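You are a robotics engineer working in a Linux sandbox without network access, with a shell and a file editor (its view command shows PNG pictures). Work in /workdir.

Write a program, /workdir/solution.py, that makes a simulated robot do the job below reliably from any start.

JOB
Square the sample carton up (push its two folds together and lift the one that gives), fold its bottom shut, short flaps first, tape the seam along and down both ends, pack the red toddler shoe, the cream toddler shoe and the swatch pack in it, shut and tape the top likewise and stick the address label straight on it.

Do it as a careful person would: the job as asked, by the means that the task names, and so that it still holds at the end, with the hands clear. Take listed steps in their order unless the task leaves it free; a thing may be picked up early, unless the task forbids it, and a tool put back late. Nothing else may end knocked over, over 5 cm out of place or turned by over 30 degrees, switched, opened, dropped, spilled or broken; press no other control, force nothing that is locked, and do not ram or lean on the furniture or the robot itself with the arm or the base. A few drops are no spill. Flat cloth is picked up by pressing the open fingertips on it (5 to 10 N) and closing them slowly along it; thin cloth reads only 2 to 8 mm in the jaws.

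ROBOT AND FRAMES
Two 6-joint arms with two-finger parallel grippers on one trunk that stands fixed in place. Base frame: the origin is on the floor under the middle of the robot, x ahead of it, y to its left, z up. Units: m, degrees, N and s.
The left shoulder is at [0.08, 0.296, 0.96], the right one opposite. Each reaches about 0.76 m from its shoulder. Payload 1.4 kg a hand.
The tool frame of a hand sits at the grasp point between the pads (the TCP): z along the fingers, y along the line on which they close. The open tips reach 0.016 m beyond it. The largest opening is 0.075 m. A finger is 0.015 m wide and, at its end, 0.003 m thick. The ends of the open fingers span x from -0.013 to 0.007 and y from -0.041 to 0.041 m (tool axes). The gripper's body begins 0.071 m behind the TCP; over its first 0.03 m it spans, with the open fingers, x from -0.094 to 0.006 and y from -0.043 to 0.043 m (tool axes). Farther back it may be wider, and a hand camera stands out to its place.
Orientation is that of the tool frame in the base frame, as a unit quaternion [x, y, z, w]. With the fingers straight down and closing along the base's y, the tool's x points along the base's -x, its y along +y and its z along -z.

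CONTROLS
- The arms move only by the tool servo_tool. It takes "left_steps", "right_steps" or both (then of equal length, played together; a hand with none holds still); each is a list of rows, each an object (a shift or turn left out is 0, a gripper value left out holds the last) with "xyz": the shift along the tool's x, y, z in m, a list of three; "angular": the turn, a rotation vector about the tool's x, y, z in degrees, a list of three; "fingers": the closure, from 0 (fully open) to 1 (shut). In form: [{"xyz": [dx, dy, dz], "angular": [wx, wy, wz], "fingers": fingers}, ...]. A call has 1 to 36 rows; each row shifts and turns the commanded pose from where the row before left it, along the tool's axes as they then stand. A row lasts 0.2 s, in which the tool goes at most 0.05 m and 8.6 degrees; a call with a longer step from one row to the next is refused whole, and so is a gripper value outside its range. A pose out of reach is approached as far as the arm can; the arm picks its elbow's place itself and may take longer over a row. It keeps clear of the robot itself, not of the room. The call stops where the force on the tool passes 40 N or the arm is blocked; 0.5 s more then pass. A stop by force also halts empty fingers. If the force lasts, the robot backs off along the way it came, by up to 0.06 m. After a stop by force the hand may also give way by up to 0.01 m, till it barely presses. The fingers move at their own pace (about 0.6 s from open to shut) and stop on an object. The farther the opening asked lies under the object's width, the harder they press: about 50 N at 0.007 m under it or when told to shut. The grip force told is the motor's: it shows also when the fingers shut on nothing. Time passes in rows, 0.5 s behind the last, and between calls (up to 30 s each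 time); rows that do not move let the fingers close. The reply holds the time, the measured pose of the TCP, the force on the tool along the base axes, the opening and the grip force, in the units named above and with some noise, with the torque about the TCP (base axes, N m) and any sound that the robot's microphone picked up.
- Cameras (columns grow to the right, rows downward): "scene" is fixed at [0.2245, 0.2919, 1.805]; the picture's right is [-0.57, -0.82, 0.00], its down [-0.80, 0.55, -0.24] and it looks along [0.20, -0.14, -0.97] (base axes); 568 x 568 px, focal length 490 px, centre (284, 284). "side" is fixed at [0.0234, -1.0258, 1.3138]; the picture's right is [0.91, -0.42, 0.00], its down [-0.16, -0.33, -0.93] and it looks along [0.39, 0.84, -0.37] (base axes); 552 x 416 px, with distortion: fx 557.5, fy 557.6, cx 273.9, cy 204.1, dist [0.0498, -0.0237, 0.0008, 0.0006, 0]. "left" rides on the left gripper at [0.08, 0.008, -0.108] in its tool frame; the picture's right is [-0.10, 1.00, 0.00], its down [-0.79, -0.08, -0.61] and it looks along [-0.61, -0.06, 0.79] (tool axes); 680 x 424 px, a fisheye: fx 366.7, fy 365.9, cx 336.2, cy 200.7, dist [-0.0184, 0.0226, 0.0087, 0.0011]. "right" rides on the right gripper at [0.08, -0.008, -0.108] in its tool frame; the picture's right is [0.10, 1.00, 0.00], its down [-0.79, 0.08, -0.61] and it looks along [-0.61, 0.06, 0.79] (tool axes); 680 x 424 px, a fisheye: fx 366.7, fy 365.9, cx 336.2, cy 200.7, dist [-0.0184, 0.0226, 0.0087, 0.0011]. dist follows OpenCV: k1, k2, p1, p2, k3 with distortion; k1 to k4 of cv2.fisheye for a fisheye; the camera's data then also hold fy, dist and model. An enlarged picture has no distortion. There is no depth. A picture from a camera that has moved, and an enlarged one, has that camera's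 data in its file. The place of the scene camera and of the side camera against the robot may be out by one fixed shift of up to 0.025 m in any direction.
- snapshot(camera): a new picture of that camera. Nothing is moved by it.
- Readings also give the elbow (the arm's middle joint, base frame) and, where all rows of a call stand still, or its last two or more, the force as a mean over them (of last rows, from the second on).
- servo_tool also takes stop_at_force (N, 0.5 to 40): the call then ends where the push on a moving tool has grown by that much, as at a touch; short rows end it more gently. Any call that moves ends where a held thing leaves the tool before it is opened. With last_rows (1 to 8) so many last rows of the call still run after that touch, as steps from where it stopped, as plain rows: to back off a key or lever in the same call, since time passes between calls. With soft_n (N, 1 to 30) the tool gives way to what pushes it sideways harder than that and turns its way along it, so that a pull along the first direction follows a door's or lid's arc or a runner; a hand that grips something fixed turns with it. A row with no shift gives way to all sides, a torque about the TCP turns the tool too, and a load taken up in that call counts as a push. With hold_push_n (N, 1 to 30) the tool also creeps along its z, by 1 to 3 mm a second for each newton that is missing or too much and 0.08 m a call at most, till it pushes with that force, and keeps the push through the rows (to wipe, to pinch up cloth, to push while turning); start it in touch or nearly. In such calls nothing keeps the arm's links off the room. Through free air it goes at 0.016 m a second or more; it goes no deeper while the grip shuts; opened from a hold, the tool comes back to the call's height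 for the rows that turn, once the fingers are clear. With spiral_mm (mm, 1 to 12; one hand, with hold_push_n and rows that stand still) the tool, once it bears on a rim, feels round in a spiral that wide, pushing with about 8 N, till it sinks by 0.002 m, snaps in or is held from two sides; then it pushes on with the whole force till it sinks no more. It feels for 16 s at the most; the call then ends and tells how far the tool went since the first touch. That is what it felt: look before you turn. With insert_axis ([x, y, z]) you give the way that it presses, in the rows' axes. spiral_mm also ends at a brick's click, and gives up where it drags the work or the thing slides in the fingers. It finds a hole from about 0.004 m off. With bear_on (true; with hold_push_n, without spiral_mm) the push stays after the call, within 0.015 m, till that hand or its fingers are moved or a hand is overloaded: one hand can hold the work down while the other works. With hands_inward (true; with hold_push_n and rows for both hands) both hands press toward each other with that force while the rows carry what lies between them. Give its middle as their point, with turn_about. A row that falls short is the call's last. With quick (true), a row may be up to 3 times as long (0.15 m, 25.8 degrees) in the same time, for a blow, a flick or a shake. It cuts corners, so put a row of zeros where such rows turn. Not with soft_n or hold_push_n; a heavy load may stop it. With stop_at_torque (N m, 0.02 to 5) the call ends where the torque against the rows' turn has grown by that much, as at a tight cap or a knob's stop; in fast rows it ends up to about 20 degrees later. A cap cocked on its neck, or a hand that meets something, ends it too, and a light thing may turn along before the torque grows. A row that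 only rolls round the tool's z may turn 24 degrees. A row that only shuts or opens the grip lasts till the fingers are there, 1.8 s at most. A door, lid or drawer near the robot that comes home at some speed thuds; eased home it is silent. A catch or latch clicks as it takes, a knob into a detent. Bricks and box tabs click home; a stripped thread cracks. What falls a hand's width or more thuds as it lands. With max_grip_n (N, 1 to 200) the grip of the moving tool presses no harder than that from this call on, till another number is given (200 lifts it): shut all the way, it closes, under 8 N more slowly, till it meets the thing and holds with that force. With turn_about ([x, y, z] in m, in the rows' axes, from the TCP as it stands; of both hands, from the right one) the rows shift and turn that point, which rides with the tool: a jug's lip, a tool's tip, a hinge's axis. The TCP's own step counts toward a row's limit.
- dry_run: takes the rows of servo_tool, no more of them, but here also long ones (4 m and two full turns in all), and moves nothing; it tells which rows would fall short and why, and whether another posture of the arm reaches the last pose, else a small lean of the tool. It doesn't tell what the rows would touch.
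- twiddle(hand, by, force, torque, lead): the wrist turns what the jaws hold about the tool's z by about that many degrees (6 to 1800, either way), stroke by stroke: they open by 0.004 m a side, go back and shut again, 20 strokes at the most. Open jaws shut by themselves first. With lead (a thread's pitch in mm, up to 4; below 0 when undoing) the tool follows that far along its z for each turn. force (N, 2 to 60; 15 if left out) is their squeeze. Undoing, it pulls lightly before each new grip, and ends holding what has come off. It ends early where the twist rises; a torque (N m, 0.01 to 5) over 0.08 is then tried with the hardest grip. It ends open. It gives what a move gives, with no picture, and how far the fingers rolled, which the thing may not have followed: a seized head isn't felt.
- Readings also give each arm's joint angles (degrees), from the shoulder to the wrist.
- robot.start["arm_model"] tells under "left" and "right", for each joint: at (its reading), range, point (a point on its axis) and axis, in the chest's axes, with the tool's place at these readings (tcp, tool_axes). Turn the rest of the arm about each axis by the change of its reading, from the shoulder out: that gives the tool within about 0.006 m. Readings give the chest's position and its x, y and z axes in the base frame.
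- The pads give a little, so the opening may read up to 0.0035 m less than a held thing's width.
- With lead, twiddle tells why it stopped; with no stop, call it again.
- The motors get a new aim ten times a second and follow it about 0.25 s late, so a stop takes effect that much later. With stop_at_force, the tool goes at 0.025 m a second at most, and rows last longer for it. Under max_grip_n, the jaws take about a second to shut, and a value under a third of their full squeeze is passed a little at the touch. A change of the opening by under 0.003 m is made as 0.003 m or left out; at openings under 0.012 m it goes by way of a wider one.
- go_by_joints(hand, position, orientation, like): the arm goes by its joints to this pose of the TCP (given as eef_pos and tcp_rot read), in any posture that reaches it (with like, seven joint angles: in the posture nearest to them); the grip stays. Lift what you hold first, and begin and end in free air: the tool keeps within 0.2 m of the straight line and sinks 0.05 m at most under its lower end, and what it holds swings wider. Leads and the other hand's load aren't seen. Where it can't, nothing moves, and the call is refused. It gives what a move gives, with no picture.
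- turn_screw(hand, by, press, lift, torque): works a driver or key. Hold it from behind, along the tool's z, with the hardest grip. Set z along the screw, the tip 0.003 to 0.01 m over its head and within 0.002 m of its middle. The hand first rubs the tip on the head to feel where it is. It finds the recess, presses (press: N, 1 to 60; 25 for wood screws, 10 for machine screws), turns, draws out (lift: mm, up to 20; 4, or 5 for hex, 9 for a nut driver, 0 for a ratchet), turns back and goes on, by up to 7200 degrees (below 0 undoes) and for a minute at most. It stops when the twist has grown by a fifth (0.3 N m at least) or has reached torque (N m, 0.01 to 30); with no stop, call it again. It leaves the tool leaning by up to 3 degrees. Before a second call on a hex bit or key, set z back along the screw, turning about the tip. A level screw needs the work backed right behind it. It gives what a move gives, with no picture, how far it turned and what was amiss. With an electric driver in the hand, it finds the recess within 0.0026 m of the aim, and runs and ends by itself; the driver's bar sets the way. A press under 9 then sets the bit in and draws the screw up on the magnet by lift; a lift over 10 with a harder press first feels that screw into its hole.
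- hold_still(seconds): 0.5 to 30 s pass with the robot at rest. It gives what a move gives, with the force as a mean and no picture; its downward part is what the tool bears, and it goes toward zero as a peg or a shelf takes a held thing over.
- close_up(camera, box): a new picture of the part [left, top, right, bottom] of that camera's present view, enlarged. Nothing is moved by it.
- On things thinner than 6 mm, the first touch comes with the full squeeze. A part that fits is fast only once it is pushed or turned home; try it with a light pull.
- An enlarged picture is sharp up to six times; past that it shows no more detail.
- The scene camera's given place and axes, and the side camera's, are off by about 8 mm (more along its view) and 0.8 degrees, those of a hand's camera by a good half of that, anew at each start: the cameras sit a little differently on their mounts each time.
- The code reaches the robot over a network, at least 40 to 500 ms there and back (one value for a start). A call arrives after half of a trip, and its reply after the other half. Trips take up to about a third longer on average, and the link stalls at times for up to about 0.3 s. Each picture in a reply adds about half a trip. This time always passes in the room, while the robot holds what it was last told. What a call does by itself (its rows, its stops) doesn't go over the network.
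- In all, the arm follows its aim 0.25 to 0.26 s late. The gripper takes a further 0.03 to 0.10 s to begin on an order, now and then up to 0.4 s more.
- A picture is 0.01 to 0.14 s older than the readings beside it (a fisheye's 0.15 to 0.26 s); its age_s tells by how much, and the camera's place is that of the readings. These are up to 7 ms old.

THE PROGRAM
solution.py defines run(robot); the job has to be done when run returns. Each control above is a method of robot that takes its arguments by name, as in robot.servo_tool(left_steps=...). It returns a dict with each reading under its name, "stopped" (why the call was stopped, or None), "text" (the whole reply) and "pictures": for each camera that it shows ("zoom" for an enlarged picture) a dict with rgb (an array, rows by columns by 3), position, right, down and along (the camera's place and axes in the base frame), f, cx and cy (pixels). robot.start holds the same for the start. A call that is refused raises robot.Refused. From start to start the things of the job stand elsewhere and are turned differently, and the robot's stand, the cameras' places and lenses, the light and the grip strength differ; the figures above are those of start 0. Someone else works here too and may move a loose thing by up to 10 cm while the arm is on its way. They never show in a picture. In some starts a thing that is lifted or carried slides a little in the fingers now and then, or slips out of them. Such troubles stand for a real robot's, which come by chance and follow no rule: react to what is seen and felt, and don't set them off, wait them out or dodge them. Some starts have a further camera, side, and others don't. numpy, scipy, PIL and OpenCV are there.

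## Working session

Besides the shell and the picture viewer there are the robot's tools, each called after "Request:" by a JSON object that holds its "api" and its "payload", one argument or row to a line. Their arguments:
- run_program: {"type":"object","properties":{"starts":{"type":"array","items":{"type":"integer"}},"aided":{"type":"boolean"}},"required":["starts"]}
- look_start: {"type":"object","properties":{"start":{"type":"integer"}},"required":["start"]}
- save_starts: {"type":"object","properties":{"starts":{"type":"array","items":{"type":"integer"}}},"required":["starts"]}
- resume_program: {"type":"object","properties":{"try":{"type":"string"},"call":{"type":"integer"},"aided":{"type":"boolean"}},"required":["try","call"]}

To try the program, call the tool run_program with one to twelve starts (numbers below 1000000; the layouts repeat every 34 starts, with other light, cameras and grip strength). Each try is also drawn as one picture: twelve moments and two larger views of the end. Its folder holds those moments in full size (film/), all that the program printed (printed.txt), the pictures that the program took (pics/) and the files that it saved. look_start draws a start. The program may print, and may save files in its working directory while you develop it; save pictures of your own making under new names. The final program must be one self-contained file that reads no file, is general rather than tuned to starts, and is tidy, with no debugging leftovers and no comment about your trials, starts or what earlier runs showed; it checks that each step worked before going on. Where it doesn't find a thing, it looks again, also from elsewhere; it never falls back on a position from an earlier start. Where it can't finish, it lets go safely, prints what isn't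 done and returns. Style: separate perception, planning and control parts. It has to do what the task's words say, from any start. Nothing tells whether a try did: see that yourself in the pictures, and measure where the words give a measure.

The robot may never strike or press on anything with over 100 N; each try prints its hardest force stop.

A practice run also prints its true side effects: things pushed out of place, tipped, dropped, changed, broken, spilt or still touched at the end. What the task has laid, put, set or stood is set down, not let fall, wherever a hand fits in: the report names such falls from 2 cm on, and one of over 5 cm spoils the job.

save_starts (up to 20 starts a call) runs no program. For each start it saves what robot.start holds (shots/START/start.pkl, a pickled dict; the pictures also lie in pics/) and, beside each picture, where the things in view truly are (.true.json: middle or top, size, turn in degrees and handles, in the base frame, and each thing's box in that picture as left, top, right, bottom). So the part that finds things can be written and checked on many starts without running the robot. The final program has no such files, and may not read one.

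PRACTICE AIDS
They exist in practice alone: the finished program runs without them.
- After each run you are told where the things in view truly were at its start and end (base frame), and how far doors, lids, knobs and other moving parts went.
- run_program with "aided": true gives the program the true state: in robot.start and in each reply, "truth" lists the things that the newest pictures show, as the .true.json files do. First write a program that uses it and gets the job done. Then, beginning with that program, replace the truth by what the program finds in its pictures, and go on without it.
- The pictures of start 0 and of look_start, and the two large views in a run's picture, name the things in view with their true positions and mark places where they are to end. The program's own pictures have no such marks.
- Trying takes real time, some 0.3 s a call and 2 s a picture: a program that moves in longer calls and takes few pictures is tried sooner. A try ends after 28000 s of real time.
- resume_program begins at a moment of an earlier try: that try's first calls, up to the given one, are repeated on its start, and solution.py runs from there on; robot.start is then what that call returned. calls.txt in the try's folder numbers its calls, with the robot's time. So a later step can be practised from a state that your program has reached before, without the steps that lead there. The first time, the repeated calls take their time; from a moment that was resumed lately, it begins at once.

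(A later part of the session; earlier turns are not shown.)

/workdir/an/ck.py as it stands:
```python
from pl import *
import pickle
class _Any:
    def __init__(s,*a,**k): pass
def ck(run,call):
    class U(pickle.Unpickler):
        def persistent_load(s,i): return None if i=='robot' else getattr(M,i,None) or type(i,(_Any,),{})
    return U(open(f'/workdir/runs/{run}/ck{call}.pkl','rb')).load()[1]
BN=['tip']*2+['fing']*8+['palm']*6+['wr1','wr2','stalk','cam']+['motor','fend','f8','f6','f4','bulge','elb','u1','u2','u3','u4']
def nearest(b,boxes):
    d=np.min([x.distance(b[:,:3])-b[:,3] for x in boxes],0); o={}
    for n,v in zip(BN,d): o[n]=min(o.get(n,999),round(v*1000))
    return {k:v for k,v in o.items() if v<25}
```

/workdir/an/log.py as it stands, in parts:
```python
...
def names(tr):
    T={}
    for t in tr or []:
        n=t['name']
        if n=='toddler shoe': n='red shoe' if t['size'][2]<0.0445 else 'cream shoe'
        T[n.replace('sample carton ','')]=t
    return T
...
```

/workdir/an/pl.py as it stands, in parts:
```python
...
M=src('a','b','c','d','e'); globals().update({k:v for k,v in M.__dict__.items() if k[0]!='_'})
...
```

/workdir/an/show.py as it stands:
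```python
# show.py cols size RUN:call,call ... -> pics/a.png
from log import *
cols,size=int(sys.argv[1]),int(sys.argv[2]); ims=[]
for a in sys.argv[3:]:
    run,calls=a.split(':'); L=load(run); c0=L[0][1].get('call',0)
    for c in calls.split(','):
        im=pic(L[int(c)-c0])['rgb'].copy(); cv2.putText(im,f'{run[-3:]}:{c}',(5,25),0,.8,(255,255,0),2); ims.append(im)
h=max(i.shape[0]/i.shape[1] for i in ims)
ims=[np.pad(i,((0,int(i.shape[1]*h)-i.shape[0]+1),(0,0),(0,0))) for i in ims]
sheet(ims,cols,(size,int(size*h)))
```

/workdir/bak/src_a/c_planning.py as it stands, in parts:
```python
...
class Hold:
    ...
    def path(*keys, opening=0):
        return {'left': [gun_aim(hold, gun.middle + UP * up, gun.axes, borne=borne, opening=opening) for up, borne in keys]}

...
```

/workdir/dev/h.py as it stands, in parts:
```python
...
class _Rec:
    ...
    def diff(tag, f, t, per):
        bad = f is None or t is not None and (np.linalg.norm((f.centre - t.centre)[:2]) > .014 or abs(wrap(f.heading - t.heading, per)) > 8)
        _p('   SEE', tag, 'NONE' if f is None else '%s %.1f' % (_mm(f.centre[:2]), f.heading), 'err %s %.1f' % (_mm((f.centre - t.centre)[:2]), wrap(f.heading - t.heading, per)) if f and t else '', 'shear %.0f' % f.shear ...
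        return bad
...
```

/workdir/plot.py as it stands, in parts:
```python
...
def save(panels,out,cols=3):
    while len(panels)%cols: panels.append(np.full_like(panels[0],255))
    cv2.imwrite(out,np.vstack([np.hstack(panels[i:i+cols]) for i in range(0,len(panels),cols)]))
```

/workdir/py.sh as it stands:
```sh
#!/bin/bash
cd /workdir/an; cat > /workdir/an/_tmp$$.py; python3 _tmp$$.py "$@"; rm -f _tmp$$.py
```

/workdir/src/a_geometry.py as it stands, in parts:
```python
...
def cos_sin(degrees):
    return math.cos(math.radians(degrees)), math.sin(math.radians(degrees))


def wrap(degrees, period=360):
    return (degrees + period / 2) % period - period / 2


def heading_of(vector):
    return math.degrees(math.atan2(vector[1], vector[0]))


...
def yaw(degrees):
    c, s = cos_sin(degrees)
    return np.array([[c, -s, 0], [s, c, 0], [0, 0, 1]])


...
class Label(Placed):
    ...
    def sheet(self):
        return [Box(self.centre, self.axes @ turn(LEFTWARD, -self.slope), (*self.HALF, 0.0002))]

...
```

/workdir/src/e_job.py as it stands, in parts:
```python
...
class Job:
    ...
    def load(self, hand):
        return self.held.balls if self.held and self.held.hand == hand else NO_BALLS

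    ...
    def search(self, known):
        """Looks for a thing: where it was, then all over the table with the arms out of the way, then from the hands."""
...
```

```bash
cd /workdir && grep -n "^def \|^class " src/c_planning.py && sed -n '/^def gun_phases/,/^def plan_right_gun/p' src/c_planning.py && sed -n '/^class Gun/,/^class Shoe/p' src/a_geometry.py
```

```text
25:def arm_balls(hand, joints, opening, load=NO_BALLS):
40:def balls_at(hand, aims):
45:def gap_to_boxes(balls, boxes):
49:def gap_between(first, second):
54:def gap_to_robot_and_table(balls):
61:class Bench:
83:class Stroke:
128:def tune(build, place, bench, movable=False, but=(), **ranges):
151:def cheapest(strokes):
155:def best_place(plan, carton, bench):
171:def find_route(hand, start, goal, opening, load, boxes, other):
207:def aim_of(hand, joints, like):
212:def aside(hand, swing):
217:def hand_axes(place, hand, pitch=0.0, lean=0.0, roll=0.0):
223:def both(aim, *keys, hands=tuple(SIDE)):
227:def of_hand(hand, left, right):
233:def line_of_sight(distance):
237:def plan_peek(spot, bench, work):
248:def plan_sight(flat, bench, pitch, lean, roll):
265:def plan_drag(flat, bench, goal):
286:def plan_square(flat, bench, movable=False):
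348:def plan_stand(carton, bench, goal):
383:def plan_tip(carton, bench, goal, movable=False):
412:def plan_shift(carton, bench, goal):
448:def turning_spot(liked, bench):
466:def plan_bend(carton, bench):
484:def plan_short_flaps(carton, bench, bend, backing=None, movable=False):
507:def long_flap_aim(carton, hand, pitch, lean, along, angle, force, gap=0.006, radius=0.065):
516:def plan_long_flaps(carton, bench, movable=False):
531:def second_flap_stroke(carton, left_pitch, right_pitch, left_lean, right_lean):
555:def plan_second_flap(carton, bench, movable=False):
559:def astride_aim(carton, hand, lean, along, angle, press=0.0, hold=0.0, gap=0.0, back=0.0):
574:def plan_straddle(carton, bench, movable=False):
605:class Hold:
631:def gun_aim(tilt, point, axes, of=ZERO, borne=1.0, **more):
636:def gun_phases(gun, tilt):
643:def room_for_gun(gun, bench, carton):
649:def plan_lay_gun(carton, bench, home, movable=False):
675:def plan_right_gun(carton, bench, home, movable=False):
703:def tape_phases(carton, tilt, top_angle, leg_angle, lean, along):
734:def plan_tape(carton, bench, movable=False):
748:def plan_pack(carton, bench, name, spot, heelward, movable=False):
788:def plan_label(carton, bench, bite, movable=False):
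def gun_phases(gun, tilt):
    def aim(up, borne=0.0, opening=0.055):
        return gun_aim(tilt, gun.middle + UP * up, gun.axes, borne=borne, opening=opening)

    return {'reach': {'left': [aim(0.1), aim(0.05)]}, 'grasp': {'left': [aim(0)]}, 'lift': {'left': [aim(0.014, 1, 0), aim(0.07, 1, 0)]}}


def room_for_gun(gun, bench, carton):
    outline = edge_points(gun.boxes(), 2)
    return [min(box.distance(outline).min() for box in bench.boxes('gun') + carton.boxes()),
            gun.centre[0] - np.polyval(bench.edge, gun.centre[1]) - 0.08]


def plan_lay_gun(carton, bench, home, movable=False):
    """A gun that has come to stand is rolled onto its proper side, close to its home."""
    gun = bench.things['gun']

    def build(carton, flip, tilt, lean, roll, goal_x, goal_y, goal_turn):
        after = home.moved(goal_x, goal_y, goal_turn)

        def aim(gun, roll, height, borne=0.0, opening=0.0, back=0.0):
            axes = yaw(gun.heading) @ turn(AHEAD, -roll) @ turn(LEFTWARD, -tilt) @ yaw(flip) @ np.diag([-1.0, 1, -1])
            return Aim(gun.spot(-0.082, 0, TABLE + height) - axes[:, 2] * back, axes, opening, at=ZERO,
                       weight=Gun.WEIGHT * borne, weight_at=axes.T @ gun.along * 0.1)

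        phases = {'reach': [aim(gun, lean, 0.024, 0, 0.062, back) for back in (0.11, 0.05)],
                  'grasp': [aim(gun, lean, 0.024, 0, 0.062)],
                  'lift': [aim(gun, lean, 0.04, 1), aim(gun, lean, 0.09, 1)],
                  'over': [aim(after, roll, 0.1, 1)],
                  'lay': [aim(after, roll, 0.045, 1), aim(after, roll, 0.036)],
                  'go': [aim(after, roll, 0.036, 0, 0.055, back) for back in (0, 0.09)]}
        return Stroke({name: {'left': path} for name, path in phases.items()}, carton.boxes(), 0, result=after,
                      load=np.array([(*phases['over'][0].weight_at * share, 0.06) for share in (1, 2)]),
                      gaps=[*room_for_gun(after, bench, carton), *gap_to_boxes(balls_at('left', phases['grasp']), gun.boxes()[1:]) + 0.006])

    return cheapest(tune(partial(build, flip=flip), carton, bench, movable, ['gun'], tilt=(0, 30, 50), lean=(-15, 0, 15, 2),
                         roll=(45, 60, 65), **NEAR_HOME) for flip in (0, 180))


def plan_right_gun(carton, bench, home, movable=False):
class Gun(Placed):
    """The tape gun lying on its side, head first; the points below are taken from its middle."""
    MID_HEIGHT, GRIPPED, SQUEEZE = 0.029, (0.015, 0.028), 200
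    HANDLE, ROLL, ROLLER = np.array([[-0.0868, -0.0175, 0], [0.026, 0.007, 0], [0.141, -0.050, 0]])
    ROLL_RADIUS, ROLLER_RADIUS = 0.0555, 0.012
    WEIGHT, WEIGHT_AT = 5.4, np.array([0.02, 0, 0])

    @property
    def middle(self):
        return at_height(self.centre, TABLE + self.MID_HEIGHT)

    def handle(self):
        return [Box(self.middle + self.axes @ self.HANDLE, self.axes, (0.0615, 0.0095, 0.014))]

    def boxes(self):
        roll = [Box(self.middle + self.axes @ self.ROLL, yaw(angle), (self.ROLL_RADIUS, 0.023, self.MID_HEIGHT))
                for angle in (0, 45, 90, 135)]
        return self.handle() + roll + [self.block((0.08, 0.154), (-0.063, 0.0), 0, 0.058)]


class OverturnedGun(Gun):
    """The tape gun lying on its other side."""

    @property
    def axes(self):
        return yaw(self.heading) @ turn(AHEAD, 180)


class StandingGun(Gun):
    """The tape gun standing on its roll."""
    MID_HEIGHT, GRIPPED = 0.02, (0.027, 0.042)

    def handle(self):
        return [Box(self.middle - self.along * 0.084, self.axes @ turn(LEFTWARD, -7), (0.0615, 0.016, 0.009))]

    def boxes(self):
        return self.handle() + [self.block(along, (-0.029, 0.029), 0, height)
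                                for along, height in (((-0.045, 0.154), 0.06), ((-0.02, 0.07), 0.1))]


class Shoe(Placed):
```

```bash
cd /workdir && sed -n '605,635p;703,747p' src/c_planning.py; cd an; python3 legs.py '062' a | sort -t: -k2,2n -k3,3n | cut -c4-; cd ..; python3 an/show.py 4 380 062_start89:232,308,420,664 062_start100:492,535 062_start102:208
```

```text
class Hold:
    """Where the middle and the axes of a held thing lie in the tool's frame."""
    middle: np.ndarray
    axes: np.ndarray

    @staticmethod
    def at(point, tilt):
        """The hold of a tool that grips this point of the thing from above, its fingers tilted toward the thing's x."""
        tool = turn(LEFTWARD, -tilt) @ np.diag([-1.0, 1, -1])
        return Hold(-tool.T @ point, tool.T)

    def balls(self, balls):
        balls = np.array(balls, float)
        return np.column_stack([self.middle + balls[:, :3] @ self.axes.T, balls[:, 3]])

    def aim(self, point, axes, of=ZERO, **more):
        """The aim that brings the thing's point `of` there and gives the thing these axes."""
        return Aim(point, axes @ self.axes.T, at=self.middle + self.axes @ of, **more)


GUN_GRIP = np.array([-0.056, Gun.HANDLE[1], -0.002])
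GUN_BALLS = [(*Gun.ROLL, 0.06), (*Gun.ROLLER + (0, 0, 0.016), 0.014), (*Gun.ROLLER - (0, 0, 0.016), 0.014),
             (0.105, -0.025, 0, 0.032), (-0.14, Gun.HANDLE[1], 0, 0.02), (-0.1, Gun.HANDLE[1], 0, 0.02)]
NEAR_HOME = {'goal_x': (-0.1, 0, 0.05), 'goal_y': (-0.05, 0, 0.05), 'goal_turn': (-30, 0, 30)}


def gun_aim(tilt, point, axes, of=ZERO, borne=1.0, **more):
    hold = Hold.at(GUN_GRIP, tilt)
    return hold.aim(point, axes, of, weight=Gun.WEIGHT * borne, weight_at=hold.middle + hold.axes @ Gun.WEIGHT_AT, **more)


def tape_phases(carton, tilt, top_angle, leg_angle, lean, along):
    """The right hand holds the flaps down; the roller runs from past the seam's middle to the left end and down the wall."""
    out = -carton.along

    def holder(up, opening, force, against=0):
        return Aim(carton.spot(along, 0, carton.top + up), hand_axes(carton, 'right', 0, lean, 90), opening, out * against - UP * force)

    def roller(run, up, angle, push=ZERO):
        c, s = cos_sin(angle)
        head, side = -UP * c - out * s, UP * s - out * c
        return gun_aim(tilt, carton.spot(-run, 0, carton.top + up), np.column_stack([head, side, np.cross(head, side)]), Gun.ROLLER, push=push)

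    radius = Gun.ROLLER_RADIUS
    wall = LENGTH / 2 + BOARD + radius
    return {'come': {'right': [holder(0.09, FULL_OPENING, 0), holder(0.055, FULL_OPENING, 0)]},
            'hold': {'right': [holder(0.03, FULL_OPENING, 0), holder(0.015, 0.064, 7), holder(0.002, 0.056, 15)]},
            'over': {'left': [roller(0.03, 0.07, top_angle + 4), roller(-0.02, 0.035, top_angle)]},
            'press': {'left': [roller(-0.02, radius, top_angle), roller(-0.02, radius, top_angle, -UP * 10)]},
            'seam': {'left': [roller(0.045, radius, top_angle, -UP * 10)]},
            'end': {'left': [roller(0.112, radius, top_angle, -UP * 10)]},
            'round': {'left': [roller(0.112, radius + 0.002, top_angle), roller(wall + 0.024, radius + 0.002, leg_angle),
                               roller(wall + 0.024, -0.005, leg_angle)]},
            'lean': {'left': [roller(wall, -0.005, leg_angle, -out * force) for force in (0, 8)],
                     'right': [holder(0.002, 0.056, 15), holder(0.002, 0.056, 17, 5)]},
            'leg': {'left': [roller(wall, -depth, leg_angle, -out * 8) for depth in (0.018, 0.031, 0.044, 0.057)]},
            'ease': {'left': [roller(wall, -0.057, leg_angle)], 'right': [holder(0.002, 0.056, 15)]},
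            'cut': {'left': [roller(wall + 0.02, -0.057, leg_angle), roller(0.26, -0.04, leg_angle + 6)]},
            'go': {'left': [roller(0.25, 0.03, leg_angle + 8)]},
            'release': {'right': [holder(0.002, 0.056, 0), holder(0.05, 0.056, 0)]}}


def plan_tape(carton, bench, movable=False):
    """Its result is the fingers' tilt on the gun, and the maker of the taping phases for any tilt."""
    def build(carton, tilt, **values):
        maker = partial(tape_phases, carton, **values)
        *taping, release = maker(tilt).items()
        phases = dict([*taping, *gun_phases(bench.things['gun'], tilt).items(), release])
        return Stroke(phases, replace(carton, upper=SHUT).boxes(), load=Hold.at(GUN_GRIP, tilt).balls(GUN_BALLS), result=(tilt, maker))

    return tune(build, carton, bench, movable, ['gun'], tilt=(18, 21, 38, 2), top_angle=(42, 62, 76), leg_angle=(45, 62, 76),
                lean=(20, 38, 48), along=(0.07, 0.085, 0.1))


# --- Packing ---

[67.7351 72.169  73.0654]
78:125 top 67 0/0,0 leg 67 2/1,1 z-11 r rr rr . r r . r .
78:189 top 67 -6/0,0 leg 68 -3/1,1 z-8 r rr rr . r . r r .
78:401 top 71 5/-1,0 leg 70 9/0,1 z-14 r rr rr r r r . r Sr
78:466 top 71 6/-1,-1 leg 71 11/0,0 z-17 r rr rr . r . r . r Sr
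85:134 top 66 -5/-1,0 leg 66 0/0,2 z-14 r rr rr . r r . r .
85:198 top 66 -6/-2,0 leg 65 0/0,2 z-14 r rr rr . r r . r .
85:413 top 72 -9/0,0 leg 72 0/2,1 z-14 r rr rr . r . r . r Sr
85:468 top 73 -5/1,0 leg 71 -1/3,1 z-14 r rr rr . r . r . r Sr
88:111 top 72 1/-1,-2 leg 70 9/0,-1 z-19 r r rr r r . r r . .
88:171 top 72 -6/-1,-1 leg 71 -2/0,1 z-11 r rr rr . r . r r .
88:385 top 74 4/-1,-2 leg 72 10/0,0 z-15 r rr rr . r . r . r Sr
88:441 top 75 0/-1,-2 leg 73 6/0,0 z-17 r rr rr . r . r . r Sr
89:178 top 75 6/-5,-3 leg 72 15/0,-3 z-37 r rr rr . Sr . . r . .
89:195 top 74 7/-4,-2 leg 72 16/1,-1 z-18 r rr rr . . . . . Sr .
89:212 top 78 -3/-7,-5 leg 71 3/-3,-3 z-30 r r Sr . Sr . . r . .
89:252 top 74 5/-4,-2 leg 73 17/0,-2 z-29 r rr rr . . Sr . r . .
89:269 top 73 11/-2,-2 leg 72 17/1,-1 z-20 r rr rr . . . . . . .
89:286 top 77 -1/-7,-5 leg 71 4/-3,-3 z-27 r rr rr . Sr r r r . .
89:327 top 74 18/-3,-2 leg 73 26/0,-2 z-30 r rr rr . . . . . . .
89:344 top 75 3/-8,-5 leg 72 13/-3,-3 z-27 r rr rr . Sr r r . r .
89:383 top 74 11/-4,-2 leg 73 19/0,-3 z-34 r rr rr . . . . . . .
89:400 top 75 -2/-8,-4 leg 72 6/-4,-3 z-27 r r rr . Sr r r . r .
89:441 top 73 16/-4,-2 leg 72 27/0,-2 z-30 r rr rr . . . . . . .
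89:457 top 76 5/-8,-4 leg 72 11/-4,-3 z-31 r rr rr . Sr . . r . .
89:472 top 75 5/-7,-4 leg 72 15/-2,-3 z-24 r rr rr . Sr r r . r .
89:513 top 74 12/-3,-2 leg 72 20/0,-3 z-32 r rr rr . . . . . . .
89:530 top 75 -1/-8,-4 leg 72 8/-3,-3 z-31 r rr rr . Sr . . r . .
89:547 top 75 4/-6,-4 leg 72 9/-2,-2 z-23 r rr rr . r r r . r .
89:610 top 74 8/-3,-2 leg 73 16/0,-2 z-30 r rr rr . Sr . . r . .
89:626 top 74 10/-3,-2 leg 72 18/1,-1 z-24 r rr rr . . . . . Sr .
89:643 top 76 -6/-8,-5 leg 72 4/-3,-3 z-26 r r S r Sr r r . r .
89:685 top 74 16/-4,-3 leg 72 22/0,-2 z-34 r rr rr . . . . . . .
89:702 top 77 -2/-10,-6 leg 72 8/-4,-3 z-29 r r Sr . Sr r r r . .
89:743 top 74 15/-3,-2 leg 72 24/1,-2 z-33 r rr rr . . . . . . .
89:759 top 76 0/-8,-5 leg 72 8/-3,-3 z-30 r r Sr . Sr . . . r .
89:776 top 75 3/-6,-4 leg 72 12/-1,-3 z-25 r rr rr . Sr r r . r .
89:819 top 74 11/-4,-2 leg 72 20/0,-2 z-31 r rr rr . . . . . . .
89:835 top 76 -1/-8,-5 leg 72 8/-3,-3 z-33 r r Sr . Sr . . r . .
89:852 top 76 -1/-8,-5 leg 72 11/-2,-3 z-26 r rr rr . Sr r r . r .
89:894 top 74 12/-4,-2 leg 72 21/1,-2 z-33 r rr rr . . . . . . .
89:911 top 76 -1/-9,-5 leg 71 9/-3,-2 z-29 r r Srr . Sr . . . r .
89:928 top 75 1/-8,-5 leg 71 10/-3,-3 z-24 r rr rr . Sr r r . r .
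89:972 top 74 8/-3,-2 leg 72 14/0,-2 z-35 r rr rr . Sr . . r . .
89:989 top 74 7/-3,-2 leg 72 16/1,-1 z-23 r rr rr . Sr r . r r .
97:139 top 66 -2/0,0 leg 66 4/0,1 z-16 r rr rr . r r . r .
97:203 top 66 -5/-1,0 leg 65 1/1,2 z-14 r rr rr . r r . r .
97:421 top 73 0/0,0 leg 72 4/0,0 z-17 r rr rr . r . r . r Sr
97:480 top 73 2/0,0 leg 73 4/1,0 z-21 r rr rr . r r r . r Sr
99:106 top 73 8/-2,-2 leg 72 13/0,0 z-23 r rr rr . r r r r . .
99:166 top 73 3/-1,-2 leg 72 11/2,0 z-17 r rr rr . r . r . r .
100:115 top 66 0/0,1 leg 67 4/1,2 z-12 r rr rr . r . r r .
100:177 top 66 0/0,1 leg 67 3/2,2 z-10 r rr rr . r . r r .
100:394 top 72 10/2,1 leg 70 19/5,1 z-20 r rr rr . . r . . . .
100:411 top 74 -2/-1,-1 leg 71 6/1,0 z-23 r rr rr . r r r . r Sr
100:470 top 74 1/-1,-1 leg 72 6/0,0 z-25 r rr rr . Sr r r . r Sr
100:513 top 74 -6/-1,0 leg 72 0/1,0 z-25 r rr rr . Sr r r . r Sr
100:554 top 73 5/4,2 leg 73 11/6,2 z-18 r rr rr . r . r . r Sr
101:126 top 67 3/0,0 leg 68 7/1,2 z-6 r r rr . r . r r .
101:186 top 67 0/0,0 leg 67 3/0,1 z-14 r rr rr . r r . r .
101:424 top 73 1/-2,0 leg 72 8/0,-1 z-26 r rr rr r r . . r Sr r
101:441 top 73 4/-1,0 leg 72 11/1,-1 z-15 r rr rr . r . r . r Sr
101:498 top 74 2/-1,0 leg 73 9/1,-1 z-26 r rr rr . r r r . rSr .
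102:122 top 67 0/0,1 leg 67 5/1,2 z-11 r rr rr . r . r r .
102:188 top 68 -12/0,0 leg 67 -8/2,2 z-15 r . Sr . r r . r .
102:227 top 67 -11/2,1 leg 68 -7/4,3 z-8 r rr rr . r . r r .
102:465 top 73 -8/0,1 leg 72 -2/2,2 z-11 r r rr . r . r r Sr
102:527 top 74 -8/1,0 leg 72 -2/2,1 z-22 r r rr . r r r . r Sr
103:116 top 70 -1/-1,-1 leg 69 7/1,0 z-10 r rr rr r r r . r .
103:181 top 69 -1/-1,-1 leg 69 3/0,1 z-6 r rr rr . r r . r .
103:395 top 74 2/-1,-1 leg 72 8/0,-1 z-16 r rr rr . r . r . r Sr
103:453 top 74 9/1,-1 leg 73 13/2,0 z-17 r rr rr . r . r . r Sr
```

View /workdir/pics/a.png

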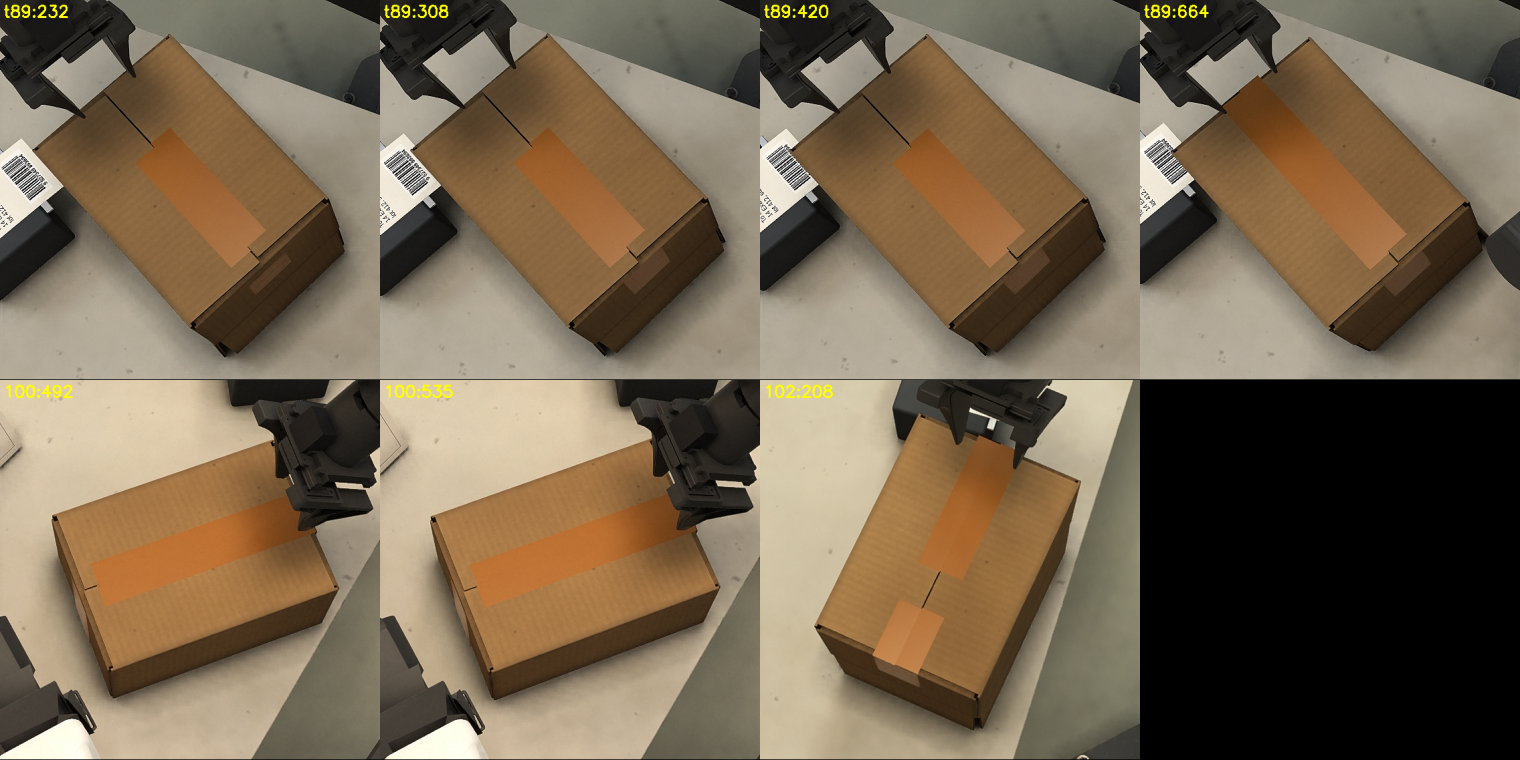

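```bash
cd /workdir && cat src/d_control.py | sed -n 1,201p
```

```text
# ======================================================================================================
# CONTROL
# ======================================================================================================

JOINT_FRICTION = np.array([0.33, 0.9, 0.85, 0.85, 0.8, 0.85])
JOINT_STIFFNESS = np.radians([80, 80, 80, 10, 10, 10.0])
ROWS_PER_CALL, ROW_SHIFT, ROW_TURN = 36, 0.049, 8.5
SLIGHT_LACK = 0.022


class Blocked(Trouble):
    """A move ended before its last row."""


class Arms:
    """Drives the soft arms: each command leads its aim by what joint friction, pushes and loads take away."""

    def __init__(self, robot):
        self.robot = robot
        self.reading = robot.start
        self.heard = ''
        self.error = {hand: (np.zeros(6), ZERO) for hand in SIDE}
        self.command, self.doubt, self.sense, self.aim = {}, {}, {}, {}
        for hand in SIDE:
            self.aim[hand] = Aim(ZERO, EYE, self.opening(hand))
            self._restart(hand)

    def read_pose(self, hand):
        return np.array(self.reading[hand + '_eef_pos']), Rotation.from_quat(self.reading[hand + '_tcp_rot']).as_matrix()

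    def pose(self, hand):
        """Pose of the tool, with the measured error of the readings taken out."""
        offsets, shift = self.error[hand]
        tcp, axes, _, _ = forward(hand, self.joints(hand) + offsets)
        return tcp + shift, axes

    def point(self, hand):
        """Where the aimed point of the tool has got to."""
        tcp, axes = self.pose(hand)
        return tcp + axes @ self.aim[hand].at

    def lag(self, hand):
        return self.aim[hand].point - self.point(hand)

    def joints(self, hand):
        return np.delete(self.reading[hand + '_joint angles'], 2)

    def true_joints(self, hand):
        """The joint angles with which a flawless arm would have the tool's pose."""
        return inverse(hand, *self.pose(hand))[0]

    def correct(self, error):
        """Takes up each arm's measured joint offsets and shift."""
        self.error = error
        for hand in SIDE:
            tcp, axes = self.pose(hand)
            self.aim[hand] = Aim(tcp, axes, self.aim[hand].opening, at=ZERO)

    def opening(self, hand):
        return self.reading[hand + '_grip_width']

    def wait(self, seconds):
        self.reading = self.robot.hold_still(seconds=seconds)

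    def grip(self, hand, opening, force=200):
        self.aim[hand] = replace(self.aim[hand], opening=opening)
        self.reading = self.robot.servo_tool(**{hand + '_steps': [{'fingers': 1 - opening / FULL_OPENING}]}, max_grip_n=force)
        self.doubt[hand] += 9 * ('out of reach' in self.reading['text'])

    def settle(self, *hands):
        """Takes out what free hands still lack of their aims."""
        for _ in range(2):
            late = [hand for hand in hands if np.linalg.norm(self.lag(hand)) > 0.0025]
            for hand in late:
                self.doubt[hand] += 3
            if late:
                self.move({hand: [self.aim[hand]] for hand in late})

    def where(self, hand):
        """The aim at which the hand would rest where it is."""
        return replace(self.aim[hand], point=self.point(hand), axes=self.pose(hand)[1], push=ZERO)

    def work(self, paths, step=0.012, swing=5):
        """Moves hands that are in touch with something."""
        self.move(paths, step, swing, free=False)

    def move(self, paths, step=0.03, swing=7, free=True):
        """Takes the hands through their lists of aims in step with each other."""
        self.heard = ''
        for _ in range(4):
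            paths = self._play(self._sample(paths, step, swing), free)
            if not paths:
                return
        raise Blocked('the fingers keep catching')

    def _play(self, fine, free):
        """Gives the aims that remain if the robot stops because open fingers have lost touch with the work."""
        leads = {hand: self._lead(hand, aims, free) for hand, aims in fine.items()}
        poses = {hand: list(zip(*forward(hand, lead[0])[:2], [aim.opening for aim in fine[hand]])) for hand, lead in leads.items()}
        goals = [dict(zip(poses, together)) for together in zip(*poses.values())]
        done = 0
        while done <= len(goals):
            rows = list(itertools.islice(self._rows(goals + goals[-1:], done), ROWS_PER_CALL))
            played, lost = self._send([row for _, row in rows])
            done = (math.floor if played == ROWS_PER_CALL else math.ceil)(rows[played - 1][0])
            if lost and not fine.get(lost, [self.aim[lost]])[-1].opening:
                raise Blocked('what the fingers held has left them')
            if lost:
                return {hand: aims[min(done, len(aims)) - 1:] for hand, aims in fine.items()}
        for hand, (commands, expected, sense) in leads.items():
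            self.aim[hand], self.sense[hand] = fine[hand][-1], sense
            self.doubt[hand] += 0.25
            if free and np.allclose(self.command[hand][0], poses[hand][-1][0]):
                self._reckon(hand, *forward(hand, commands[-1] + self.joints(hand) - expected)[:2])
        return None

    def _reckon(self, hand, tcp, axes):
        """Draws the command, which is known only as a sum of rows, toward the one that the readings point to."""
        old_tcp, old_axes = self.command[hand]
        off = max(np.linalg.norm(tcp - old_tcp) / 0.02, angle_between(old_axes, axes) / 6)
        doubt = self.doubt[hand] + 3 * (off > 0.5)
        trust = doubt / (doubt + 1) / max(off, 1)
        self.command[hand], self.doubt[hand] = (old_tcp + (tcp - old_tcp) * trust, slerp(old_axes, axes, trust)), doubt * (1 - trust)

    def _rows(self, goals, first):
        """Poses no more than a row apart, each with the number of goals that are reached by then."""
        last = dict(self.command)
        for index in range(first, len(goals)):
            legs = {hand: (*last[hand][:2], *pose) for hand, pose in goals[index].items()}
            count = math.ceil(max(max(np.linalg.norm(p1 - p0) / ROW_SHIFT, angle_between(r0, r1) / ROW_TURN, 1)
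                                  for p0, r0, p1, r1, _ in legs.values()))
            for share in np.arange(1, count + 1) / count:
                yield index + share, {hand: (p0 + (p1 - p0) * share, slerp(r0, r1, share), opening)
                                      for hand, (p0, r0, p1, r1, opening) in legs.items()}
            last = goals[index]

    def _send(self, rows):
        """One call. Tells how many rows were played, for a row that falls short is the last, and which hand lost its hold."""
        before, steps = [self.command] + rows, {hand + '_steps': [] for hand in rows[0]}
        for last, row in zip(before, rows):
            for hand, (tcp, axes, opening) in row.items():
                back = last[hand][1].T
                steps[hand + '_steps'].append({'xyz': (back @ (tcp - last[hand][0])).tolist(), 'angular': rotvec(back @ axes).tolist(),
                                               'fingers': float(np.clip(1 - opening / FULL_OPENING, 0, 1))})
        self.reading = self.robot.servo_tool(**steps)
        text, reason = self.reading['text'], self.reading['stopped']
        self.heard += ' '.join(line for line in text.splitlines() if 'heard' in line)
        if reason:
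            for hand in SIDE:
                self._restart(hand)
            lost = re.search(r'row (\d+) \((left|right) hand\): the held thing left', reason)
            if not lost:
                raise Blocked(reason)
            return int(lost[1]), lost[2]
        short = re.findall(r'(left|right) hand out of reach.*?row (\d+).*?short by ([\d.]+) m', text)
        played = min([int(row) for _, row, _ in short] + [len(rows)])
        self.command = {**self.command, **{hand: pose[:2] for hand, pose in rows[played - 1].items()}}
        for hand, _, lack in short:
            (p0, r0), (p1, r1) = before[played - 1][hand][:2], self.command[hand]
            back = min((float(lack) + 1e-4) / (np.linalg.norm(p1 - p0) + 1e-4), 1)
            self.command[hand], self.doubt[hand] = (p1 + (p0 - p1) * back, slerp(r1, r0, back)), 9.0
        if any(float(lack) > SLIGHT_LACK for _, _, lack in short):
            self.aim = {hand: self.where(hand) for hand in SIDE}
            raise Blocked('the aim is out of reach')
        return played, None

    def _restart(self, hand):
        """Takes up the place where the hand stands as its command."""
        self.command[hand], self.doubt[hand], self.sense[hand] = self.read_pose(hand), 9.0, np.zeros(6)
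        self.aim[hand] = self.where(hand)

    def _sample(self, paths, step, swing):
        fine = {hand: [self.aim[hand]] for hand in paths}
        for index in range(max(len(path) for path in paths.values())):
            legs = {hand: (fine[hand][-1], path[min(index, len(path) - 1)]) for hand, path in paths.items()}
            count = max(max(np.linalg.norm(goal.tcp - start.tcp) / step, angle_between(start.axes, goal.axes) / swing,
                            np.linalg.norm(goal.push - start.push) / 4, abs(goal.weight - start.weight) / 0.5, 1)
                        for start, goal in legs.values())
            count = math.ceil(count - 1e-3)
            for hand, (start, goal) in legs.items():
                fine[hand] += [start.toward(goal, (row + 1) / count) for row in range(count)]
        return fine

    def _lead(self, hand, aims, free):
        """Joint commands for the aims, where the joints should then end, and which way each last turned."""
        offsets, shift = self.error[hand]
        wanted = inverse(hand, np.array([aim.tcp - shift for aim in aims]), np.array([aim.axes for aim in aims]))[0] - offsets
        wanted = wanted.clip(JOINT_LOW + 1, JOINT_HIGH - 1)
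        expected, sense, commands = self.joints(hand) if free else wanted[0], self.sense[hand], []
        for index, aim in enumerate(aims):
            change = wanted[max(index, 1)] - expected
            moving = np.abs(change) > (0.12 if free else 0.03)
            sense = np.where(moving, np.sign(change), sense)
            if index:
                expected = np.where(moving, wanted[index], expected)
            lift = UP * aim.weight
            wrench = np.r_[aim.push + lift, np.cross(aim.axes @ aim.at, aim.push) + np.cross(aim.axes @ aim.weight_at, lift)]
            give = jacobian(hand, wanted[index]).T @ wrench / JOINT_STIFFNESS if wrench.any() else 0
            commands.append(np.clip(expected + JOINT_FRICTION * sense + give, JOINT_LOW + 0.3, JOINT_HIGH - 0.3))
        return np.array(commands), expected, sense
```

```bash
cd /workdir && ./py.sh <<'E'
from cal import *
for run in ('89','100','102','97','101','78','88','103'):
    L=load('062_start'+run); tr=[l for l in open(f'../runs/062_start{run}/trace.txt') if re.search(r'roll\.|LIFT.*H\[-[4-6]',l)]
    print(run,' | '.join('%.1f/%d %s'%(L[int(l.split()[0])][2]['left_grip_width']*1000,L[int(l.split()[0])][2]['left_gripper_force'],re.search(r'H\[.*?\]',l+'H[]').group()[1:]) for l in [tr[i] for i in (0,1,3,4,5,8)]))
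print(names(L[int(tr[3].split()[0])][2]['truth'])['red tape gun']); print([k for k in names(L[int(tr[3].split()[0])][2]['truth'])])
E
```

```text
89 21.8/52 [-59 10 21] | 21.8/53 [-52 19 27] | 22.2/52 [-55 24 29] | 21.8/52 [-57 18 31] | 21.8/53 [-50 12 27] | 21.8/53 [-50 15 28]
100 21.8/56 [-56 18 23] | 21.8/56 [-52 22 24] | 21.8/57 [-54 23 22] | 21.8/56 [-55 20 22] | 21.8/56 [-53 15 22] | 21.8/56 [-50 15 23]
102 22.0/50 [-52 22 22] | 22.0/50 [-50 21 16] | 22.0/49 [-51 22 15] | 22.0/50 [-52 18 15] | 22.0/50 [-48 15 16] | 22.0/49 [-48 16 16]
97 21.8/58 [-46 17 17] | 21.8/58 [-61 22 12] | 21.8/58 [-61 23 12] | 21.8/59 [-61 19 12] | 21.8/59 [-58 16 13] | 21.8/58 [-58 16 13]
101 21.7/51 [-59 14 25] | 21.7/51 [-46 21 28] | 22.0/51 [-48 22 28] | 21.7/52 [-49 18 28] | 21.7/51 [-46 15 28] | 21.7/52 [-45 15 29]
78 21.8/55 [-48 18 17] | 21.8/54 [-59 22 15] | 21.9/54 [-62 23 14] | 21.8/55 [-62 19 15] | 21.8/54 [-59 16 15] | 21.8/55 [-58 16 15]
88 21.8/58 [-45 19 18] | 21.8/58 [-56 21 11] | 21.8/59 [-59 21 13] | 21.8/58 [-58 19 13] | 21.8/59 [-53 14 12] | 21.8/58 [-54 15 13]
103 21.9/56 [-44 18 17] | 21.9/55 [-56 20 13] | 21.9/56 [-61 21 12] | 21.9/55 [-61 18 13] | 21.9/56 [-57 16 12] | 21.9/56 [-57 16 12]
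{'name': 'red tape gun', 'centre': [0.412, 0.084, 1.035], 'size': [0.307, 0.125, 0.058], 'yaw': -102.0, 'tilt': 89, 'foot_top_z': [0.924, 1.146], 'handles': [[0.431, 0.176, 1.05]]}
['sample carton', 'red shoe', 'inside', 'cream shoe', 'swatch pack', 'address label', 'right bottom flap', 'right wall', 'red tape gun', 'front bottom flap', 'back bottom flap', 'back wall', 'right top flap', 'left bottom flap', 'front top flap', 'back top flap']
```

```bash
cd /workdir && ls runs/062_start89/film; head -3 runs/062_start89/calls.txt; ./py.sh <<'E'
from cal import *
import os
ims=[]
for d in sorted(glob.glob('../runs/06[02]_start*')+glob.glob('../runs/059_start*')):
    tr=[l for l in open(d+'/trace.txt') if re.search(r'roll\.(PRESS|END)',l)]
    ts=[(int(a.split()[1][:-1])-1,int(b.split()[1][:-1])) for a,b in zip(tr,tr[1:]) if 'PRESS' in a and 'END' in b]
    for f in glob.glob(d+'/film/*'):
        m=re.findall(r'(\d+)',os.path.basename(f))
        if len(m)>1 and any(a<=int(m[1])<=b for a,b in ts): print(f); ims.append(cv2.imread(f)[...,::-1])
if ims: sheet(ims[:6],3,(500,500))
E
```

```text
00_0s.png
01_60s.png
02_146s.png
03_239s.png
04_402s.png
05_636s.png
06_974s.png
07_1205s.png
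08_1492s.png
09_1838s.png
10_2510s.png
11_2664s.png
1 7.2 s servo_tool
2 7.4 s snapshot
3 14.9 s servo_tool
../runs/060_start86/film/04_400s.png
../runs/060_start88/film/09_600s.png
```

View /workdir/pics/a.png

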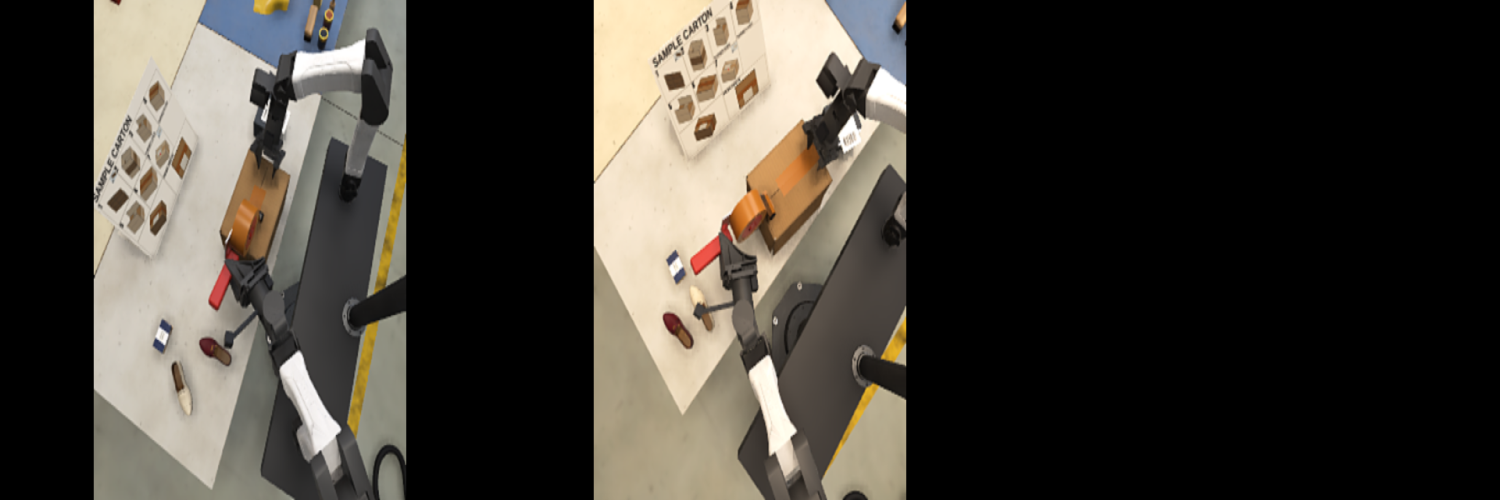

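```bash
cd /workdir && cat > an/strips.py <<'E'
"""first strip of each grasp: true run at press/end, lateral, depth"""
from pl import *
import re,glob
H={}; exec(open('../dev/h.py').read().split('def _true_carton')[1].split('def _mm')[0].join(['def _true_carton','']),M.__dict__,H)
R=[];N=[]
for d in sorted(sum((glob.glob('../runs/%s_start*'%a) for a in sys.argv[1:]),[])):
    L=load(d[8:]); c0=L[0][1]['call']; tr=[l for l in open(d+'/trace.txt') if re.search(r'roll\.|===|LIFT',l)]
    T={};C=[];c=None
    for e in L:
        t=names(e[2].get('truth')); T.update(t); c=H['_true_carton'](T,set(t)) or c; C.append(c)
    S=[]; first=True; n=0
    for l in tr:
        if l[0]=='=': top='top' in l; n=0; continue
        if 'LIFT' in l: first=True; continue
        i=int(l.split()[0])
        if 'PRESS' in l: S.append([(first and n<2,top)]); n+=first; first=False
        g=names(L[i-c0][2].get('truth')).get('red tape gun'); c=C[i-c0]; h=wrap(heading_of(c[2][:,0])+90,180)-90
        lag=np.array(re.search(r'l\[(.*?)\]',l)[1].split(),float)@yaw(h)
        if not g: S[-1].append(None); continue
        a=90-(math.degrees(math.asin(min(1,np.diff(g['foot_top_z'])[0]/.3315)))-22.15); dy=wrap(g['yaw']-h,180); cs=cos_sin(a); r=(g['centre']-c[1])@yaw(h)*1000
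        S[-1].append((-r[0]-141*cs[1]+50*cs[0],r[1]+dy*2,r[2]-141*cs[0]-50*cs[1]-52.3,*lag,a))
    for s in S:
        if s[0][0] and len(s)>9 and all(s): R.append([s[0][1],s[1][0],s[3][0],s[3][3],s[5][0],s[1][1],s[2][1],s[3][1],s[3][4],s[5][1],s[7][1],s[7][4],s[3][2],s[3][5],s[4][2],s[5][2],s[5][5],s[6][2],s[-1][2],s[3][6]]); N.append(d[9:11]+':'+d[17:])
R=np.array(R); nm='run0 runE lagE runL lat0 latS latE lagcE latL lat7 lagc7 zE lagzE zR zL lagzL z6 zlast ang'.split()
for top in (0,1):
    r=R[R[:,0]==top,1:]; print(top,len(r),' '.join('%s %.0f±%.0f'%(n,m,s) for n,m,s in zip(nm,np.median(r,0),r.std(0))))
o=np.argsort(R[:,2]); print([(N[i],round(R[i,2])) for i in np.r_[o[:9],o[-5:]]])
np.save('strips.npy',R)
E
cd an; python3 strips.py 059 060 062
```

```text
0 51 run0 -24±4 runE 101±5 lagE -3±4 runL 136±1 lat0 -2±4 latS -4±5 latE -1±5 lagcE 8±2 latL 5±5 lat7 4±6 lagc7 1±4 zE 12±0 lagzE 6±2 zR -13±4 zL -13±6 lagzL -3±5 z6 -21±4 zlast -62±4 ang 68±3
1 42 run0 -23±3 runE 100±5 lagE -5±3 runL 136±0 lat0 -0±4 latS -2±5 latE 1±5 lagcE 6±2 latL 5±5 lat7 6±5 lagc7 2±3 zE 12±0 lagzE 6±2 zR -12±3 zL -15±4 lagzL 0±4 z6 -21±4 zlast -61±4 ang 73±2
[('62:89', 85), ('59:77', 91), ('59:81', 91), ('59:77', 92), ('59:79', 92), ('62:89', 92), ('62:99', 92), ('59:79', 93), ('60:88', 93), ('60:87', 108), ('62:101', 108), ('60:87', 108), ('59:84', 112), ('59:84', 117)]
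```

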